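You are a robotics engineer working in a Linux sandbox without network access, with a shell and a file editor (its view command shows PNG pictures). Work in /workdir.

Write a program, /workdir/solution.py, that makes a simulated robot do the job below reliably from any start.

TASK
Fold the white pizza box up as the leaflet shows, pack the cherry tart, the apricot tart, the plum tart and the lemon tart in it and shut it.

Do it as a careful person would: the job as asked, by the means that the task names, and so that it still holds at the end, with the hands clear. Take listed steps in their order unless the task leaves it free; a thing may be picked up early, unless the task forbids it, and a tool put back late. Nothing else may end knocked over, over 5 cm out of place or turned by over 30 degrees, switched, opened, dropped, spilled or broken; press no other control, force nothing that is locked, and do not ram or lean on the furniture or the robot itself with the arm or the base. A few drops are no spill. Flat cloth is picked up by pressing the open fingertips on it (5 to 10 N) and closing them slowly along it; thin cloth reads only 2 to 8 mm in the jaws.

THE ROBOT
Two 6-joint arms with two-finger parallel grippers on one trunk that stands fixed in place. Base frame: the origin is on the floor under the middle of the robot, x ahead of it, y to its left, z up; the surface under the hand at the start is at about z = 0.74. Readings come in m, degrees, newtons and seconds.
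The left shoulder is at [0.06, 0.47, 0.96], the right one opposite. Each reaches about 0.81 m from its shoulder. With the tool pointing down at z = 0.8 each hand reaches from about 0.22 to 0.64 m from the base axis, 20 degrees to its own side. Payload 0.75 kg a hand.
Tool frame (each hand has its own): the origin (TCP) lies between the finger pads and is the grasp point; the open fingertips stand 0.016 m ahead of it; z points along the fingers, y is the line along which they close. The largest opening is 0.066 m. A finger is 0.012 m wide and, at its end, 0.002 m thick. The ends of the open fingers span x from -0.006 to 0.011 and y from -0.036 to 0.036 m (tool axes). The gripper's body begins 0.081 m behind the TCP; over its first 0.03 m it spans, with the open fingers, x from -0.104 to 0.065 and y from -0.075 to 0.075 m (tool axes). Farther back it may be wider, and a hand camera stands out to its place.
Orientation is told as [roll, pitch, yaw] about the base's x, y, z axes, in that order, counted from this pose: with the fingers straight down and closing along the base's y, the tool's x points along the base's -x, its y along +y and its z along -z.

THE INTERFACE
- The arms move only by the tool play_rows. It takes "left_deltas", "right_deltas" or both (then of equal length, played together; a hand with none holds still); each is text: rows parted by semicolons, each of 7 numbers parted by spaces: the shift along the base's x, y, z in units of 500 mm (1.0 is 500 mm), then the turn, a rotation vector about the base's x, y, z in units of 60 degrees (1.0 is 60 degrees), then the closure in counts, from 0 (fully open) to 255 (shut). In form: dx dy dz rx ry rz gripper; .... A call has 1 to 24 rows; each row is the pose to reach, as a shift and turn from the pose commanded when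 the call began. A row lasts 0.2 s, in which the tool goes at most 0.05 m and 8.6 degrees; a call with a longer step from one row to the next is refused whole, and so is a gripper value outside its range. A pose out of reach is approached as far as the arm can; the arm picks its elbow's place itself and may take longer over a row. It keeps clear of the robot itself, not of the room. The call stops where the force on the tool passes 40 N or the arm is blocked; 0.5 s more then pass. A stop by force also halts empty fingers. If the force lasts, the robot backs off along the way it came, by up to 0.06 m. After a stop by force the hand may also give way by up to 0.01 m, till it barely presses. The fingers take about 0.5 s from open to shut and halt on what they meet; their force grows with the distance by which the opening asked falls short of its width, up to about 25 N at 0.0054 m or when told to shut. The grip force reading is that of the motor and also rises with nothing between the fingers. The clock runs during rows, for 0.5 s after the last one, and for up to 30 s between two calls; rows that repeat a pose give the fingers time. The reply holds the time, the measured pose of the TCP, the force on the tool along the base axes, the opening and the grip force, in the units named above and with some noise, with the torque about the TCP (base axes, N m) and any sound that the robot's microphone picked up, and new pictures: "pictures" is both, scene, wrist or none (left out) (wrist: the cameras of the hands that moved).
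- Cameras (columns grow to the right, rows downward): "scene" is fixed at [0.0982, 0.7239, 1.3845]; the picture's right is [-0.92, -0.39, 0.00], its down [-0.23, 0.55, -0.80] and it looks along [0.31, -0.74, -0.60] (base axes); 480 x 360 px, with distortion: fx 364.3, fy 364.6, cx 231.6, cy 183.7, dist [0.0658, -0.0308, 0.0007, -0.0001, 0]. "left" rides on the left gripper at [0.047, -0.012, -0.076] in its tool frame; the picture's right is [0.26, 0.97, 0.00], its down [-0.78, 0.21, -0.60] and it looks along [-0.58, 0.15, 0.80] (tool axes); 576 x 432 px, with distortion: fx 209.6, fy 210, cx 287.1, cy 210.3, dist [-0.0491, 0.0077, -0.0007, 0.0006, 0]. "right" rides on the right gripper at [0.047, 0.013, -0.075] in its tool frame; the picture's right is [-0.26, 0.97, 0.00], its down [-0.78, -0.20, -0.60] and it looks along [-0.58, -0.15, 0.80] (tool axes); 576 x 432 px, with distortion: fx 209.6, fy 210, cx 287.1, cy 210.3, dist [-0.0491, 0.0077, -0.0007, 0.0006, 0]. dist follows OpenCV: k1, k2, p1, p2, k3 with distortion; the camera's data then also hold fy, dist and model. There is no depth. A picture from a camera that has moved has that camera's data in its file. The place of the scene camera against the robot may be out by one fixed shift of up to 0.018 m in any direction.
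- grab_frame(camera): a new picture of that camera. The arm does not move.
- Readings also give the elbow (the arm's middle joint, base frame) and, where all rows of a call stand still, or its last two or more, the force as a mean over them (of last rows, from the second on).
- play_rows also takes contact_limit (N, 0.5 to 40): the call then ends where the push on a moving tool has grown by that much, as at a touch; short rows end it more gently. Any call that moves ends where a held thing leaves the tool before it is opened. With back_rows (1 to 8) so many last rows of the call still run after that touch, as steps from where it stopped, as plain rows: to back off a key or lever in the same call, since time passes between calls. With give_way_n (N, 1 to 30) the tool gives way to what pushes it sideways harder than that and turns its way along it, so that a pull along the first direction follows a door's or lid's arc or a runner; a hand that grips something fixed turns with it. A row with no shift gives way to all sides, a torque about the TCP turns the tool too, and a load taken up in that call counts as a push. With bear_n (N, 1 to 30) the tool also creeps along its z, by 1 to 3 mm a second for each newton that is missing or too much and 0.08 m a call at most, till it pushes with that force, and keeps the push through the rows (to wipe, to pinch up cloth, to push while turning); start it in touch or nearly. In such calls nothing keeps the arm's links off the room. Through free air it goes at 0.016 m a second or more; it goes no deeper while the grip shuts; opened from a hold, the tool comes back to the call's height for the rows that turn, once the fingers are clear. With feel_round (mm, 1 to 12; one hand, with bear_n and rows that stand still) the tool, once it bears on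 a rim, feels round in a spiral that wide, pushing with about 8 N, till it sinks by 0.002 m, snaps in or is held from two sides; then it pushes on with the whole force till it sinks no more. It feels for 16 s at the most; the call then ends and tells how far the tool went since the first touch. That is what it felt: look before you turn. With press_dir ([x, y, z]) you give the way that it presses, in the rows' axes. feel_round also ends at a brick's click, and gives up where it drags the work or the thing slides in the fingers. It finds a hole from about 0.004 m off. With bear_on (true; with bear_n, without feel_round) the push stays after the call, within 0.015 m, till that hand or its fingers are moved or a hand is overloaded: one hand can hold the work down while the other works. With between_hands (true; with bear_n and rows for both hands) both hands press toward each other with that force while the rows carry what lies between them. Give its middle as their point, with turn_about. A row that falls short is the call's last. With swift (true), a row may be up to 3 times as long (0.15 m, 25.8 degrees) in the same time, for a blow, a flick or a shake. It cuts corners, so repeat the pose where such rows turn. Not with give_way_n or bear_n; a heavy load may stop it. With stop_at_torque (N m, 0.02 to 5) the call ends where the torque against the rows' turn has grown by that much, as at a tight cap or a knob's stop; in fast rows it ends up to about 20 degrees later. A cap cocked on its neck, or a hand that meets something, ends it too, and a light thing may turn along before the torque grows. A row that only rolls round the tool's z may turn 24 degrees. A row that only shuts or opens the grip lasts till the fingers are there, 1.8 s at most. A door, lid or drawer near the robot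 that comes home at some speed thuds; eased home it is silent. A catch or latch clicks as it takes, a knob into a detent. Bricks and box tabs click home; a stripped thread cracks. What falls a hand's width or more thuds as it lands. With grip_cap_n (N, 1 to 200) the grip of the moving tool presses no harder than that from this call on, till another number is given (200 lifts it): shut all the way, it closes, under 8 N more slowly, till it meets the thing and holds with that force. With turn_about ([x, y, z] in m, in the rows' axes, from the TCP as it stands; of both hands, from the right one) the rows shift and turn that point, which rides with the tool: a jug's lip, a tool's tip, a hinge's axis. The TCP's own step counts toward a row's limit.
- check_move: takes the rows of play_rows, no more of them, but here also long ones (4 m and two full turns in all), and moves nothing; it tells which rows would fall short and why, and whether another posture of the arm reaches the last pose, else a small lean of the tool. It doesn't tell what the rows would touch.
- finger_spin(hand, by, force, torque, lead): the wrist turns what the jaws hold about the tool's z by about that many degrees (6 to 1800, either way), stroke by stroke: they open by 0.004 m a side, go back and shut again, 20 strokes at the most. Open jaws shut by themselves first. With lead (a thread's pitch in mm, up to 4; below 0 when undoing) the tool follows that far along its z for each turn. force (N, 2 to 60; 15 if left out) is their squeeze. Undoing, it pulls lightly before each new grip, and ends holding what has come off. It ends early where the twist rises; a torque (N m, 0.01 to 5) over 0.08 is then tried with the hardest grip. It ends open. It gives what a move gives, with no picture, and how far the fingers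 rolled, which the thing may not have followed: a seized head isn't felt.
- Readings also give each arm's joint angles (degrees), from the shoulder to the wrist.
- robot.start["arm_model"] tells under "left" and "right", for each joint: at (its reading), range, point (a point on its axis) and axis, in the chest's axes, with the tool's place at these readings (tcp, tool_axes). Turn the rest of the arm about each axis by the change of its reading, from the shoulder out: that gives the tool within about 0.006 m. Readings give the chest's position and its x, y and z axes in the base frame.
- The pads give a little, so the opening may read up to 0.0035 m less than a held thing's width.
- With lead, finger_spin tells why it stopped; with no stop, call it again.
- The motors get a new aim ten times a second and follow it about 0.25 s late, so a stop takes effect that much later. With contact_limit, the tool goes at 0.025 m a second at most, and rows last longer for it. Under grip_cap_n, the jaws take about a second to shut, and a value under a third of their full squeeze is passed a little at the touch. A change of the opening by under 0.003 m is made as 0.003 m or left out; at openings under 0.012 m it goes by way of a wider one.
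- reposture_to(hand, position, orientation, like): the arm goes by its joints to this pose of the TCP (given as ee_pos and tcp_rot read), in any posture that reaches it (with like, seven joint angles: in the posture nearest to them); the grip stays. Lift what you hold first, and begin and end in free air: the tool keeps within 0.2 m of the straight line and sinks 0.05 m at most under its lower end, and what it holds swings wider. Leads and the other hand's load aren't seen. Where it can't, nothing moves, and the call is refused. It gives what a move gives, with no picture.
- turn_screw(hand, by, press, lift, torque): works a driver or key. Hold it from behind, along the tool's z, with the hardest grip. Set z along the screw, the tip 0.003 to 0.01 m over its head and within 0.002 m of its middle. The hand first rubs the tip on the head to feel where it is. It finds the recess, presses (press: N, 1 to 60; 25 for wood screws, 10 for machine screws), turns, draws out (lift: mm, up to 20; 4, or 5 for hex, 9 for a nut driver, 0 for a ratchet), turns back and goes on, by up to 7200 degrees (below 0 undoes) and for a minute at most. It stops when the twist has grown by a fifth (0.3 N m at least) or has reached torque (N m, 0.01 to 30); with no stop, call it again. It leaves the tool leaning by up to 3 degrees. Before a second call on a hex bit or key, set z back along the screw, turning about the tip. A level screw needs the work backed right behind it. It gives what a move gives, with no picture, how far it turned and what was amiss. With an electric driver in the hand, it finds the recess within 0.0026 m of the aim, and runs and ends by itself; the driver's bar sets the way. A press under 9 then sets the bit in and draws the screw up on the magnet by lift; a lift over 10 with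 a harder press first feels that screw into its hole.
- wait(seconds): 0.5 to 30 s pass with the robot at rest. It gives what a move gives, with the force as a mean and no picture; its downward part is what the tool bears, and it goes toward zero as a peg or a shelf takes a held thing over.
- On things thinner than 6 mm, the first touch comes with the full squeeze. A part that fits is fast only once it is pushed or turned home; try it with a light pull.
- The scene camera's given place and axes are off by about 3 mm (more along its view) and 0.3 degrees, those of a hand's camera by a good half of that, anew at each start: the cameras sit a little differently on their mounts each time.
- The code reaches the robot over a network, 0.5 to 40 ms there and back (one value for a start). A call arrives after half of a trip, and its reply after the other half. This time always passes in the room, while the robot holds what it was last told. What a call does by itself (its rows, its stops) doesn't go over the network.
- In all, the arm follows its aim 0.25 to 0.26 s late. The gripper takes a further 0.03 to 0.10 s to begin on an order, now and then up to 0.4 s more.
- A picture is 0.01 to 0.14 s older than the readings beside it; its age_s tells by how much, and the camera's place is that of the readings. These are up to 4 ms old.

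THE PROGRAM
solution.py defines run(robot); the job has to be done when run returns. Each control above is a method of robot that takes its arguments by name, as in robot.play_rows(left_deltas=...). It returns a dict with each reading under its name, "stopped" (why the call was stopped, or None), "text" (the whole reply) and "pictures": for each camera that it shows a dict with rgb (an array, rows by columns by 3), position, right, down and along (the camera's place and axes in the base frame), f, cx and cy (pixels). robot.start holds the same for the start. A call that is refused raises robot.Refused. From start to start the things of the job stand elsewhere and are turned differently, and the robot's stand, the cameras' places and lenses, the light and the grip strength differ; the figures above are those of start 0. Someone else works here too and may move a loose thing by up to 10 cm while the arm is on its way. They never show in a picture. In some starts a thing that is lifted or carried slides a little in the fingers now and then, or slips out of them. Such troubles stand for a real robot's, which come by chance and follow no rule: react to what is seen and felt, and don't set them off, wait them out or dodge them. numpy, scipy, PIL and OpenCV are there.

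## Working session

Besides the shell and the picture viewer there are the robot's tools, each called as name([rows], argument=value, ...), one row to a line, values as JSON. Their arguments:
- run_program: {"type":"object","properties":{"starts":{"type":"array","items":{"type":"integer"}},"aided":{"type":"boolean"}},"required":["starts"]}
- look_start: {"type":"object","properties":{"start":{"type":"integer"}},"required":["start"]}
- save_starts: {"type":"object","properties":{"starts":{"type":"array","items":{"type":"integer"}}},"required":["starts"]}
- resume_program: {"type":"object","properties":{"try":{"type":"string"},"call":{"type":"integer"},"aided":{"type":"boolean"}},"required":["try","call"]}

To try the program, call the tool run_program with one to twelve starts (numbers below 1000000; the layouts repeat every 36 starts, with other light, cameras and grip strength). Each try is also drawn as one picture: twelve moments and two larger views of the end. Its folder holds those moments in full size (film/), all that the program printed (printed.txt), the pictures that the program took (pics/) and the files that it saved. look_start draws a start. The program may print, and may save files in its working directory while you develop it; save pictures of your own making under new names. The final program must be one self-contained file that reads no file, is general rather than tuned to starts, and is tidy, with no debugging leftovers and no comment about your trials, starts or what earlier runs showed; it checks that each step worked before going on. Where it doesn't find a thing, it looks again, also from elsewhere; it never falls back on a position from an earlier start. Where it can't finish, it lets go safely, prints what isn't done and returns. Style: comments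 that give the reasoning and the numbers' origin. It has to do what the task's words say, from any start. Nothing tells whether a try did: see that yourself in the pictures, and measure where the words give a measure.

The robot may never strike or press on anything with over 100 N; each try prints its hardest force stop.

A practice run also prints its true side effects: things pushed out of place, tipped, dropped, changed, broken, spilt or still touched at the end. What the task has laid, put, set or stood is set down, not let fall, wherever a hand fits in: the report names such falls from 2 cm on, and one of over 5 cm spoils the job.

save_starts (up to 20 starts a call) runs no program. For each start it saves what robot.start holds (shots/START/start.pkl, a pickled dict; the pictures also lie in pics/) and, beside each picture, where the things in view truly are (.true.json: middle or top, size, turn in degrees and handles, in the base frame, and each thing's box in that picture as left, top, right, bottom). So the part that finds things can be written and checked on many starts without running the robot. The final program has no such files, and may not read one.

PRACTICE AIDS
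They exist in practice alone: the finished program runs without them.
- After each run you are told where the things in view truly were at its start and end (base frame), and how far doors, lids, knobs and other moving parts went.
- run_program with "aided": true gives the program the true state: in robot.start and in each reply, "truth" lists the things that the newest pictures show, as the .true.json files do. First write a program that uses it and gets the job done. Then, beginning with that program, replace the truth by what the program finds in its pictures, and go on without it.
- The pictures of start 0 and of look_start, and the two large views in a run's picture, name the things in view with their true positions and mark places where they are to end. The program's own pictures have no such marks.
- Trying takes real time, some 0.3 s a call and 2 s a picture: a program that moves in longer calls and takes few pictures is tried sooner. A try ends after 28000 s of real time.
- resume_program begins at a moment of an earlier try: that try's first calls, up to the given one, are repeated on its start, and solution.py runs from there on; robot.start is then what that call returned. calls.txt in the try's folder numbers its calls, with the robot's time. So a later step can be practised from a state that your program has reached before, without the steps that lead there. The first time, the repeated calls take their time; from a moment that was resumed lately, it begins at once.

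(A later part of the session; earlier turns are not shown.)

```bash
cd /workdir && wc -l src/*.py && cat mk.sh && cat src/p5_fold.py
```

```text
   181 src/p1_arm.py
   124 src/p2_box.py
   469 src/p3_see.py
   280 src/p4_move.py
   327 src/p5_fold.py
   471 src/p6_job.py
    86 src/z_dbg.py
  1938 total
#!/bin/bash
# mk.sh until tries [run step]  : development build;  mk.sh final : the program alone
cd /workdir
if [ "$1" = final ]; then cat src/p?_*.py > solution.py; else
echo "{\"until\": ${1:-99}, \"tries\": ${2:-3}, \"resume\": [\"${3:-}\", ${4:-0}]}" > cfg.json
cat src/p?_*.py src/z_dbg.py > solution.py; fi
python3 -m py_compile solution.py && python3 -m pyflakes solution.py 2>/dev/null | grep -v imported; true


# ---------------------------------------------------------------------------------------------
# Working on one crease. A crease keeps about 0.63 of the farthest bend that it has had, less
# 10 degrees (measured), so a wall stands upright only after a bend to about 160 degrees.

def springback(farthest):
    return 0.63 * farthest - 10


class Crease:
    """A hand at work across a crease, with one finger inside it and one outside.

    Places are (inward of the crease, over the table); a positive tilt leans the hand over the box.
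    """

    def __init__(self, hand, name, along=0.0):
        self.hand, self.world, self.name = hand, hand.world, name
        _, point, axis, outline = PANELS[name]
        self.out = np.cross(UP, axis)
        self.place = point / MM + np.abs(axis) * along
        self.length = np.median(np.sort((outline - point[:2]) @ self.out[:2])[-2:]) / MM
        self.dip = 2.1                  # how far the outer fingertip reaches down a flat wall's edge
        self.press = 19                 # N on the inner fingertip; the joints' friction reads as up to 20 more

    def outer(self, inward, z, tilt, width=0.0, ask=None, push=(0, 0)):
        """The pose with the outer fingertip at this place; push is (inward, down)."""
        world, out = self.world, self.world.towards(*self.out)
        across = out * cos(tilt) + UP * sin(tilt)
        usual = self.hand.pose(0, 0, 0, crosswise=abs(self.out[0]) > 0.5).axes[:, 1]
        tip = world.at(*self.place[:2], z + self.hand.level) - (out * inward + across * width / 2) * MM
        return Pose(tip, frame(out * sin(tilt) - UP * cos(tilt), across * np.sign(usual @ out)),
                    width if ask is None else ask, -out * push[0] - UP * push[1])

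    def inner(self, inset, rise, tilt, width, ask=None, press=0.0):
        """The pose with the inner fingertip inset from the crease and rise over the card."""
        return self.outer(inset - width * cos(tilt), CARD / MM + rise + width * sin(tilt), tilt, width, ask, (0, press))

    def on_wall(self, angle, r, tilt, ask, press=0.0):
        """The pose with the middle of the fingertips r up a wall that stands at this angle."""
        return self.outer(-r * cos(angle), CARD / MM / 2 + r * sin(angle), tilt, 0, ask, (0, press))

    def inner_tip(self):
        """Inset of the inner fingertip and its rise over the card, as read."""
        tip, axes = self.hand.here()[:2]
        across = axes[:, 1] * np.sign(axes[:, 1] @ self.world.towards(*self.out))
        local = self.world.local(tip - across * self.hand.width * MM / 2)
        return (self.place - local) @ self.out, local[2] - self.hand.level - CARD / MM

    def hover(self, angle):
        """Over the crease, with the open fingers either side of the wall's plan."""
        return self.inner(4, max(25, self.length * sin(angle) + 10), 0, min(self.length + 12, FULL_WIDTH))

    def overlook(self):
        return self.outer(85, 80, 0, 0, FULL_WIDTH)

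    def measure(self):
        """The wall's angle. From one place two angles can look alike, so it is seen from two."""
        hand = self.hand
        if hand.height < 90:
            hand.move(self.hover(90), stride=15)
        hand.arrive(self.overlook())
        earlier = hand.rig.views(hand.name)
        hand.arrive(self.hover(90))
        hand.rig.observe(hand.name, earlier=earlier)
        if self.world.doubt(self.name) > 6:
            raise Failed(f"the {self.name} can't be made out")
        return self.world.angle(self.name)

    def seat(self, angle, tilt, inset):
        """Set the inner fingertip by the crease and bring the outer finger up to the wall's edge."""
        hand, span = self.hand, self.length * cos(angle) + 3 * sin(angle) + inset
        wide, aim = self.length + 12, inset + 2
        hand.arrive(self.inner(aim, 12, tilt, span, wide), stride=15)
        hand.move(self.inner(aim, 0, tilt, span, wide, 6), stride=4, cap=FULL_GRIP)
        hand.level = np.clip(hand.level + self.inner_tip()[1], -6, 6)
        # pressed so lightly, the box slides until the edge and the crease just fit between the fingers
        hand.move(self.inner(aim, 0, tilt, span, span + 5, 6), *[self.inner(aim, 0, tilt, span, span, 6)] * 2, stride=6)
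        return self.inner_tip()[0], span

    def bite(self, angle, farthest=52):
        """Pinch a low wall between its edge and its crease and tilt the hand, so that the outer
        finger takes the edge along by friction. The grip stays under the inner fingertip's
        friction, lest that slide; the press eases off with the tilt, to stay under the force stop."""
        hand, start, press = self.hand, -self.dip / self.length / DEG, self.press
        inset, span = self.seat(angle, start, -2)
        self.world.expect(self.name, angle + 15, 16)
        hand.move(self.inner(inset, 0, start, span, span, press), stride=6)
        hand.move(*[self.inner(inset, 0, start, span, 0, press)] * 2, cap=11)
        least, reached = span - 8, 0
        slid = 0.6 * span < hand.width < span - 4
        # a new crease resists most at about 20 degrees, with 0.24 N m
        for tilts, cap in (((11,), 13), ((21,), 16), ((28, farthest), 18)):
            if hand.width > least:
                hand.move(*[self.inner(self.inner_tip()[0], 0, tilt, hand.width, 0, press - 3 * (tilt > 25)) for tilt in tilts], stride=6, cap=cap)
                reached = tilts[-1] if hand.width > least else reached
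        # Too deep, the outer fingertip stands on the table and the inner one, unloaded, slides;
        # too shallow, the outer one misses the edge.
        if reached < 20 and angle < 4:
            self.dip = np.clip(self.dip + (-0.6 if slid else 0.6), 0.7, 3.1)
        if hand.width < least:
            return hand.move(hand.here(), hand.here().raised(60), stride=12)
        width, inset, wide = hand.width, self.inner_tip()[0], self.length + 10
        tilt = min(springback(angle + farthest), 35)
        hand.move(self.inner(inset, 0, tilt + 5, width, 0, 12), *[self.inner(inset, 0, tilt + 5, width + 2, width + 4, 9)] * 2,
                  self.inner(inset + 1, 2, tilt, width + 4), *[self.inner(inset + 3, 3, tilt, wide)] * 2, stride=8)
        hand.move(self.inner(inset + 3, 6, 0, wide), self.hover(40), stride=12)

    def stand_up(self, angle, tilt):
        """Shut the jaws on a wall that slopes enough to rise between them, then tilt it farther."""
        hand = self.hand
        inset, span = self.seat(angle, 0, 2)
        self.world.expect(self.name, (angle + springback(86 + tilt)) / 2 + 5, 15)
        hand.move(self.inner(inset, 0, 0, span, span, self.press), stride=6, cap=20)
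        hand.move(*[self.inner(inset - 2, 0, 0, width, width - 3, self.press - 3) for width in np.linspace(span, 3, 10)],
                  *[self.inner(inset - 2, 0, 0, 2, 0, self.press - 3)] * 2, stride=6)
        self.check_grip()
        inset, back = self.inner_tip()[0], springback(86 + tilt) - 77
        hand.move(self.inner(inset + 1, 0, tilt, 2, 0, 12), stride=10, cap=FULL_GRIP)
        hand.move(self.inner(inset, 0, back, 2, 0, 12), self.inner(inset + 4, 3, back, 14, 24),
                  self.on_wall(back + 83, self.length + 12, back, 24), stride=10)

    def overbend(self, angle):
        """Take the wall half way up, where the gripper's body clears the box at a tilt of 56."""
        hand, r = self.hand, self.length / 2 + 1
        tilt = min(angle - 77, 0)
        hand.move(self.on_wall(angle + 4, self.length + 12, tilt, 24), self.on_wall(angle + 4, r, tilt, 24), stride=10, cap=FULL_GRIP)
        self.world.expect(self.name, 75, 13)
        hand.move(*[self.on_wall(angle + 6, r, tilt, 0)] * 3)
        self.check_grip()
        hand.move(*[self.on_wall(85 + t, r, t, 0, 8) for t in (0, 8, 16, 24, 32, 40, 48, 52, 56, 56)], stride=10)
        hand.move(*[self.on_wall(85 + t, r, t, 0, 8) for t in (45, 30, 15, 0)], self.on_wall(78, r, -7, 0), stride=12)
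        hand.move(*[self.on_wall(78, r, -7, 24)] * 2, self.on_wall(82, self.length + 12, -7, 24), stride=15)

    def fold_over(self):
        """Pin the card with the inner fingertip, just beyond the wall's reach, and shut the outer
        finger on the wall until it lies almost flat. So nothing pushes the box along."""
        hand, inset = self.hand, self.length + 2

        def at(tilt, width, press):
            return self.inner(inset, 0, tilt, width, press=press)

        def closed(angle):
            # the outer fingertip keeps about 25 mm up the wall
            gap = np.array([inset + 25 * cos(angle) + 1.4 * sin(angle), 25 * sin(angle) - 1.4 * cos(angle) - 1.4])
            return at(np.arctan2(gap[1], gap[0]) / DEG, np.linalg.norm(gap), self.press - 3)

        hand.arrive(at(12, FULL_WIDTH, 0).raised(45), at(12, FULL_WIDTH, 0).raised(30), stride=20)
        hand.move(at(12, FULL_WIDTH, 0).raised(10), stride=10, cap=FULL_GRIP)
        self.world.expect(self.name, 85, 13)
        hand.move(at(12, FULL_WIDTH, 6), at(12, FULL_WIDTH, self.press - 3), stride=4)
        way = [at(22, 54, self.press - 3), *map(closed, (110, 125, 138, 148, 156, 163))]
        hand.move(*way, way[-1], way[-1], stride=6)
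        hand.move(*way[-2::-2], at(16, 62, 6), at(12, FULL_WIDTH, 0).raised(4), stride=8)
        hand.move(at(12, FULL_WIDTH, 0).raised(35), stride=15)

    def check_grip(self):
        if not 1.2 < self.hand.width < 5:
            raise Failed(f"the {self.name} is not between the fingers")

    def set_to(self, rest):
        """Bend the wall in stages, each chosen by the angle seen, until it rests at this angle."""
        hand = self.hand
        hand.fly(self.overlook().raised(30))
        for _ in range(10):
            angle = self.measure()
            if angle >= rest:
                return hand.rise(100)
            try:
                if angle < 30:
                    self.bite(max(angle, 0), 52 if rest > 20 else 38)
                elif angle < 58:
                    self.stand_up(angle, 48 if rest > 50 else 8)
                elif angle < 65 or rest < 80:
                    self.overbend(angle)
                else:
                    self.fold_over()
            except Failed as trouble:
                print(f"While bending the {self.name}: {trouble}.")
                if "force" in str(trouble):
                    self.press = max(self.press - 2, 13)
                hand.withdraw()
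                hand.fly(self.overlook().raised(30))
        raise Failed(f"the {self.name} does not stay up")


def swing_ear(hand, end, s, start, farthest, rest):
    """Swing an ear in with the shut fingers, half way up it, until it rests at this angle."""
    world, name = hand.world, named(end + " ear", s)
    e, r, lean = (-1, 43, 25) if end == "front" else (1, 38, -32)

    def at(angle, r=r):
        hinge = 91.5 + 25 / np.tan(world.angle(named("side", s)) * DEG)
        return hand.pose(s * (hinge - r * sin(angle)), e * (93.2 + r * cos(angle)), 22.5, lean)

    for _ in range(3):
        if world.doubt(name) < 6 and world.angle(name) >= rest:
            return
        first = min(start, world.angle(name) - 32)
        hand.move(at(first, r + 4).raised(55), at(first, r + 4))
        world.expect(name, 60, 25)
        hand.move(*[at(a) for a in np.linspace(first + 15, farthest, 11)], stride=12)
        hand.arrive(*[at(a) for a in np.linspace(farthest, 50, 6)], at(50).raised(55), at(75, 20).raised(60), stride=20)
        hand.rig.observe(hand.name)
        farthest += 3
    if world.doubt(name) > 6 or world.angle(name) < rest:
        raise Failed(f"the {name} does not stay in")


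class Hem(Crease):
    """The front wall with its narrow top and its inner wall, which fold over the front ears.
    The other hand pins the floor meanwhile."""

    def __init__(self, hand):
        super().__init__(hand, "front")

    @staticmethod
    def along(angle):
        return np.array([-cos(angle), sin(angle)])

    def on_inner(self, wall, top, hem, d):
        """The place d along the inner wall; hem is the sum of the top's and the inner wall's angles."""
        return 48 * self.along(wall) + 6.8 * self.along(wall + top) + d * self.along(wall + hem)

    def crease_top(self):
        """Slide the jaws over the lifted inner wall up to the narrow top, bend that by 110
        degrees, and with the same grip lift the front wall far enough for a finger to go under."""
        hand, world, at = self.hand, self.world, self.outer
        wall, top, inner = map(world.angle, ("front", "top", "inner"))
        edge, high = self.on_inner(wall, top, top + inner, 47.6)
        low, tilt = max(high - 12, 5), max(wall + top + inner, 35) - 90
        hand.move(at(edge - 20, low + 65, -20, 30), cap=FULL_GRIP)
        hand.arrive(at(edge - 16, low + 15, tilt, 30), stride=20)
        hand.rig.observe(hand.name, slid=0.5)
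        hand.guide(at(edge - 14, low + 1, tilt, 30), gain=(0.8, 0.8))
        hand.guide(at(edge - 12, low, tilt, 30), at(edge + 7, max(low - 10, 5), tilt, 30))
        for name, angle, spread in (("front", 15, 12.5), ("top", 35, 25), ("inner", 12, 6)):
            world.expect(name, angle, spread)
        hand.guide(at(-57, 17, -52, 30, push=(2, -2)))
        # the fingertips have to end on the top, which lies 48 to 55 mm from the front wall's foot
        for opening in (16, 5, 5, 5):
            hand.guide(self.on_wall(26, 51, -50, opening, -2))
            if opening == 5 and abs(np.linalg.norm((world.local(hand.here().tip) - self.place - UP * (hand.level + 1.4))[1:]) - 51) < 1:
                break
        hand.guide(*[self.on_wall(26, 51, -50, 0, -2)] * 3, gain=(0, 0))
        self.check_grip()
        hand.guide(at(-48, 14, -20, 2, 0, (-1, 3)), at(-48.5, 6, 10, 2, 0, (0, 5)), at(-48, 4, 35, 2, 0, (0, 7)), gain=(0, 0))
        self.check_grip()

        def lifted(angle, force, ask=0):
            return at(-48.5 * cos(angle), 2.5 + 48.5 * sin(angle), min(angle - 20, 15), 2, ask, (force * sin(angle), -force * cos(angle)))

        hand.guide(at(-48.5, 4, -10, 2, 0, (0, 3)), gain=(0, 0))
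        hand.bias = hand.bias / 2
        hand.guide(*[lifted(angle, min(angle / 4, 4)) for angle in range(10, 51, 10)])
        free = lifted(25, 0, 24)
        hand.guide(lifted(35, 0), lifted(25, 0), free, free, gain=(0, 0))
        hand.arrive(at(-60, 100, 5, 2, 24), stride=15)
        self.world.expect("front", 23, 6)

    def clasp(self, wall, hem, r, push, d=36):
        """The pose with the outer fingertip r up the front wall and the inner one d along the inner wall."""
        top = np.interp(hem, (66, 100, 130, 160, 180), (59, 83, 92, 95, 75))   # its share, as measured
        inner = self.on_inner(wall, top, hem, d) - 1.4 * self.along(wall + hem + 90)
        outer = (inner[1] if r is None else r) * self.along(wall) - 1.4 * self.along(wall + 90)
        gap = inner - outer
        return self.outer(outer[0], outer[1] + 1.4, -np.arctan2(gap[1], gap[0]) / DEG, np.linalg.norm(gap), push=push)

    def roll_over(self):
        """Raise the front wall with the lower finger, fold the hem over with the upper one, and
        go down astride it until the inner wall stands on the floor."""
        hand, at, clasp = self.hand, self.outer, self.clasp

        def arc(angle):
            return at(-40 * cos(angle) - 1.4 * sin(angle), 1.4 + 40 * sin(angle) - 1.4 * cos(angle), -62, FULL_WIDTH,
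                      push=(4.2 * sin(angle), -4.2 * cos(angle)))

        hand.move(at(-100, 110, -20, FULL_WIDTH), cap=FULL_GRIP)
        hand.arrive(at(-110, 44, -62, FULL_WIDTH), stride=20)
        hand.guide(at(-76, 25, -62, FULL_WIDTH), at(-58, 14, -62, FULL_WIDTH), at(-38, 10, -62, FULL_WIDTH), gain=(0, 0.5))
        for name, angle, spread in (("front", 55, 20), ("top", 62, 8), ("inner", 50, 28)):
            self.world.expect(name, angle, spread)
        for angles in (range(24, 61, 6), (66, 72), (76, 80)):
            hand.guide(*map(arc, angles), gain=(0.8, 0.5))
        # The hem bears on the ears and so draws the sides upright, but it also pushes the ears
        # inward, where they would prop it. Eased once, it lets them spring back.
        for stretch in ([(80, 40, (4, 0))] * 3 + [(80, 66, (4, 0))], [(82, 75, (2, 3)), (82, 85, (2, 3))],
                        [(84, 92, (0, 5)), (84, 100, (0, 5)), (86, 108, (0, 6))],
                        [(86, 100, (2, 2)), (86, 90, (2, 2)), (86, 80, (4, 0)), (86, 70, (4, 0))],
                        [(86, 85, (2, 3)), (87, 92, (0, 5)), (87, 100, (0, 5)), (87, 108, (0, 5))]):
            hand.guide(*[clasp(wall, hem, 39, push) for wall, hem, push in stretch], gain=(0.6, 0))
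        for hem, d in ((125, 36), (140, 37), (152, 38), (164, 40)):
            hand.guide(clasp(89, hem - 6, None, (0, 6), d), clasp(89, hem, None, (0, 6), d), stride=5, gain=(0.5, 0))
        hand.guide(*[clasp(89, 178, None, (0, 4), 41).opened(0)] * 4, gain=(0, 0))

    def lock(self):
        """With the hem pinched: ease the grip, so that the tabs can drop, and draw them down."""
        hand = self.hand
        if not 6.5 < hand.width < 12:
            raise Failed("the hem is not folded between the fingers")
        for name, angle in (("front", 89.5), ("top", 80), ("inner", 100)):
            self.world.expect(name, angle, 4)
        for s in SIDES:
            self.world.expect(named("side", s), 88.7, 1)
            self.world.expect(named("front ear", s), 89.5, 1)
        pose = hand.here()
        for cap in (13, 7, 5, 4):
            hand.move(*[pose] * 3, cap=cap)
        for down in (2, 4, 6):
            if hand.rig.clicks < 2:
                hand.move(*[pose.raised(-down).pressing(3)] * 3, stride=4)
        pose = hand.here().opened(24)
        hand.move(pose, pose, pose.raised(60), stride=15, cap=FULL_GRIP)

    def press_home(self):
        """Press on the top, with the fingertips across it lest they wedge into a crease. More
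        than about 20 N there would tip the box."""
        hand = self.hand
        pose = hand.pose(0, -93, 52.5, opening=30, crosswise=True)
        hand.fly(pose.raised(55))
        hand.arrive(pose.raised(12))
        hand.rig.observe(hand.name)
        pose = hand.pose(0, -93, 52.5, opening=30, crosswise=True)
        hand.move(pose.raised(3), pose.pressing(6), *[pose.pressing(14)] * 2, stride=4)
        hand.move(pose, pose.raised(50), stride=15)
        self.world.expect("top", 88, 4)
        self.world.expect("inner", 92, 4)
```

```bash
cd /workdir && cat src/p4_move.py
```

```text
# ---------------------------------------------------------------------------------------------
# Moving. Paths are laid out for the true fingertips, turned into joint angles, and sent with
# the lead that the soft joints need.

class Failed(Exception):
    """A move ended early, or a step did not have the effect that it should."""


class Pose(NamedTuple):
    tip: np.ndarray                     # middle of the fingertips
    axes: np.ndarray
    opening: float = 0.0                # mm
    push: np.ndarray = np.zeros(3)      # force of the fingertips on the work

    def shifted(self, shift):
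        return self._replace(tip=self.tip + shift)

    def raised(self, mm):
        return self._replace(tip=self.tip + UP * mm * MM, push=np.zeros(3))

    def backed(self, mm):
        return self._replace(tip=self.tip - self.axes[:, 2] * mm * MM, push=np.zeros(3))

    def opened(self, mm):
        return self._replace(opening=mm)

    def pressing(self, newtons):
        return self._replace(push=-UP * newtons)


USUAL = np.array([45, 35, 90, 0, 50, 30]) * DEG     # elbow up, wrist unflipped, for either arm
FULL_GRIP = 200                                     # lifts the cap on the grip
LOCKED = 0.36       # share of the outline in place: a right fit gives about 0.6, a wrong one 0.2


def frame(z, y):
    """Tool axes with z as given and y as near to the given one as can be."""
    z = unit(z)
    y = unit(y - z * np.dot(y, z))
    return np.column_stack([np.cross(y, z), y, z])


def between(a, b, t):
    return a[0] + (b[0] - a[0]) * t, turn(turn_of(b[1] @ a[1].T) * t) @ a[1]


def steps_apart(a, b, stride, swing):
    return max(np.linalg.norm(b[0] - a[0]) / stride, np.linalg.norm(turn_of(b[1] @ a[1].T)) / swing)


class Hand:
    """The moves of one hand. Lengths are in millimetres, angles in degrees."""

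    def __init__(self, rig, name):
        self.rig, self.name, self.world, self.arm = rig, name, rig.world, rig.world.arms[name]
        self.side = 1 if name == "left" else -1
        self.level = 0.0                # how much too high the fingertips read, found by touch
        self.bias = np.zeros(3)         # see guide

    @property
    def width(self):
        return self.arm.width / MM

    @property
    def height(self):
        return (self.arm.tip_pose()[0][2] - TABLE) / MM - self.level

    def here(self):
        return Pose(*self.arm.tip_pose(), self.arm.opening)

    def pose(self, x, y, z, lean=0.0, opening=0.0, crosswise=False):
        """A pose in the box's frame; with a lean the fingers point toward the lid's end.

        The jaws close along y, or crosswise along x with the camera on the hand's own side.
        """
        world = self.world
        across = world.towards(self.side, 0) if crosswise else world.towards(0, world.sense)
        return Pose(world.at(x, y, z + self.level), frame(world.towards(0, sin(lean), -cos(lean)), across), opening)

    def reaching(self, point, z, lean, opening=0.0):
        """A pose over a point of the table with the fingers leaning straight away from the shoulder."""
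        away = unit(np.r_[point[:2] - self.arm.chain.point[0][:2], 0])
        return Pose(np.r_[point[:2], TABLE + (z + self.level) * MM],
                    frame(away * sin(lean) - UP * cos(lean), np.cross(UP, away)), opening)

    def posture(self, pose):
        """Joint angles for a pose, as near to the usual ones as can be; None if out of reach."""
        solutions = [self.arm.joints_for(pose.tip, pose.axes, USUAL + [0, 0, 0, 0, 0, roll * DEG]) for roll in (0, -90, 90)]
        return min((q for q, miss in solutions if miss < MM), key=lambda q: np.abs(q - USUAL).sum(), default=None)

    def ease(self, pose):
        """Degrees to spare from a stretched elbow, where the joints' friction alone reads as
        40 N, and from a straight wrist, where the arm can't follow a row."""
        q = self.posture(pose)
        return -90 if q is None else min(q[2] / DEG - 55, q[4] / DEG - 8, 6)

    def best_lean(self, *spots):
        """The lean nearest to 15 degrees that is easy at all these (point, height)."""
        return max((15, 20, 10, 26, 4, 32, 38, 45), key=lambda lean: min(self.ease(self.reaching(*spot, lean)) for spot in spots))

    def track(self, path, stride):
        """(joint angles, opening, push) for each row along straight lines through the poses."""
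        arm = self.arm
        q, last, rows = arm.goal, Pose(*arm.tip_pose(arm.goal), push=arm.push), []
        for pose in path:
            change = pose.push - last.push
            parts = int(max(steps_apart(last, pose, stride * MM, min(6, 0.7 * stride) * DEG), np.linalg.norm(change) / 6)) + 1
            for k in range(1, parts + 1):
                q, miss = arm.joints_for(*between(last, pose, k / parts), q)
                if miss > MM:
                    raise Failed(f"a pose is out of the {self.name} hand's reach")
                rows.append((q, pose.opening, last.push + change * k / parts))
            last = pose
        return rows

    def move(self, *path, stride=30, cap=None):
        """Go through the poses, stride at most in a row; cap limits the grip from now on."""
        self.rig.move({self: path}, stride, cap)

    def arrive(self, *path, stride=30):
        """Move through free air, and take what the joints fell short by into their lead."""
        self.move(*path, stride=stride)
        self.arm.learn()
        self.bias = np.zeros(3)

    def guide(self, *path, stride=8, gain=(0.6, 0.5)):
        """Move against the card's spring. What the hand misses its aim by, level and upright,
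        goes into its next move with these gains."""
        self.move(*[pose.shifted(self.bias) for pose in path], stride=stride)
        self.bias = self.bias + (path[-1].tip - self.here().tip) * np.repeat(gain, (2, 1))

    def rise(self, z):
        """Straight up, or drawing in toward the shoulder where the arm would stretch."""
        if self.height < z - 15:
            above = self.here().raised(z - self.height)
            inward = unit(np.r_[self.arm.chain.point[0][:2] - above.tip[:2], 0])
            for way in range(0, 101, 20):
                pose = above.shifted(inward * way * MM)
                q, miss = self.arm.joints_for(pose.tip, pose.axes, self.arm.q)
                if miss < MM and q[2] > min(self.arm.q[2], 45 * DEG):
                    break
            self.move(pose)

    def fly(self, pose):
        """Go by the joints to a pose high up; afterwards the commanded pose is known exactly."""
        self.rise(min(110, (pose.tip[2] - TABLE) / MM))
        self.world.forget_play(self.arm)
        arm, q = self.arm, self.posture(pose)
        if q is None:
            raise Failed(f"a pose is out of the {self.name} hand's reach")
        way = np.clip((q - arm.q) / (0.3 * DEG), -1, 1)
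        p, R = arm.chain.forward(q + arm.lead(q, way))[:2]
        reply = self.rig.call("reposture_to", hand=self.name, position=p.tolist(), like=np.degrees(np.insert(q, 2, 0)).tolist(),
                              orientation=Rotation.from_matrix(R @ DOWNWARD).as_euler("xyz", degrees=True).tolist())
        arm.goal, arm.way, arm.sent, arm.push = q, way, (p, R), np.zeros(3)
        self.rig.check(reply, [self])

    def park(self):
        """Wait out at the side, high over the tarts and looking down on them."""
        self.rise(self.world.top() + 50)
        self.fly(self.reaching(np.array([0.43, self.side * 0.43]), 260, 0))

    def withdraw(self):
        """Let go of whatever is held or pressed, and draw back along the fingers."""
        pose = self.here().opened(min(self.width + 16, FULL_WIDTH) if self.width > 1 else 0)
        self.move(pose, pose, pose.raised(3), stride=10, cap=FULL_GRIP)
        if self.height < 90:
            self.move(pose.raised(3).backed(45), stride=15)
            self.rise(110)

    def hold(self, x, y, lean, newtons):
        """Pin the box's floor to the table with the shut fingertips."""
        if self.arm.push.any():
            return
        self.fly(self.pose(x, y, 120, lean))
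        self.arrive(self.pose(x, y, 70, lean), self.pose(x, y, 13, lean))
        self.move(self.pose(x, y, CARD / MM, lean).pressing(6), stride=5)
        self.move(self.here().pressing(newtons), stride=5)

    def unhold(self):
        self.move(self.here(), self.here().raised(100), stride=20)


class Rig:
    """Both hands, the cameras, and what they have shown."""

    def __init__(self, robot):
        self.robot = robot
        self.world = World(robot.start)
        self.hands = {name: Hand(self, name) for name in HANDS}
        self.tarts = {}                 # name -> (middle, its spread)
        self.clicks = 0

    def call(self, control, **arguments):
        try:
            reply = getattr(self.robot, control)(**arguments)
        except self.robot.Refused as refusal:
            raise Failed(f"the robot refused a move: {refusal}") from None
        for arm in self.world.arms.values():
            arm.read(reply)
        self.clicks += str(reply.get("heard")).count("click")
        return reply

    def check(self, reply, hands):
        if reply["stopped"] or "out of reach" in reply["text"]:
            for hand in hands:
                hand.arm.halt(np.array(reply[hand.name + "_wrist_force"]))
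            raise Failed(reply["stopped"] or "a row fell short")

    def move(self, paths, stride=30, cap=None):
        """Play the paths (hand -> poses) together; the shorter one waits at its end.

        Each joint is led by its friction while it turns. The lead is taken back in two last
        rows, so that a hand at rest presses with just what its lag is worth.
        """
        tracks = {hand: hand.track(path, stride) for hand, path in paths.items()}
        rows = {hand: [] for hand in tracks}
        for hand in tracks:
            hand.arm.way = np.zeros(6)
        for i in range(max(map(len, tracks.values())) + 2):
            legs = {hand: (rows[hand][-1][0] if i else hand.arm.sent,
                           hand.arm.command(*track[min(i, len(track) - 1)], gliding=i <= len(track)))
                    for hand, track in tracks.items()}
            parts = int(max(steps_apart(a, b, 0.048, 8.3 * DEG) for a, b in legs.values())) + 1
            for hand, (a, b) in legs.items():
                closure = int(np.clip(round(255 * (1 - hand.arm.opening / FULL_WIDTH)), 0, 255))
                rows[hand] += [(between(a, b, k / parts), closure) for k in range(1, parts + 1)]
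        for first in range(0, max(map(len, rows.values())), 24):
            arguments = {} if cap is None else {"grip_cap_n": cap}
            for hand in rows:
                (p0, R0), chunk = hand.arm.sent, rows[hand][first:first + 24]
                arguments[hand.name + "_deltas"] = "; ".join(
                    " ".join(f"{v:.6f}" for v in np.r_[(p - p0) / 0.5, turn_of(R @ R0.T) / (60 * DEG)]) + f" {closure}"
                    for (p, R), closure in chunk)
            reply = self.call("play_rows", **arguments)
            for hand in rows:
                hand.arm.sent = rows[hand][first:first + 24][-1][0]
            self.check(reply, rows)

    def views(self, *cameras):
        return [self.world.view(name, self.robot.grab_frame(camera=name)["pictures"][name]) for name in cameras]

    def note_tarts(self, views):
        """A sighting replaces what is known if it is sharper, or if the tart has plainly moved."""
        for view in views:
            for name, (middle, spread) in find_tarts(view).items():
                known, doubt = self.tarts.get(name, (middle, np.inf))
                if spread < doubt or np.linalg.norm(middle - known) > 2 * (spread + doubt):
                    self.tarts[name] = middle, spread

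    def observe(self, *cameras, earlier=(), slid=4):
        """Take pictures and correct what is believed, by them and by views taken just before;
        slid is how far the box is expected to have slid since it was last seen (mm)."""
        world, views = self.world, [*earlier, *self.views(*cameras)]
        x, P = world.x.copy(), world.P.copy()
        for shift in (slid, 3 * slid):
            world.loosen(shift)
            if world.fit(views) > LOCKED:
                self.note_tarts(views)
                return views
            world.x[:], world.P = x, P.copy()
        raise Failed("the box is not where it was")

    def locate(self, views, guesses, shift):
        """Fit the box from each guess (x, y, yaw) and keep the best fit, if it is a good one."""
        world, fits = self.world, []
        x, P = world.x.copy(), world.P.copy()
        for guess in guesses:
            world.x[:], world.P = x, P.copy()
            world.place(*guess, shift, 3)
            fits.append((world.fit(views), world.x.copy(), world.P))
        share, *best = max(fits, key=lambda fit: fit[0])
        world.x[:], world.P = best if share > LOCKED else (x, P)
        for view in views:
            world.aim(view)
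        if share > LOCKED:
            self.note_tarts(views)
        return share > LOCKED
```

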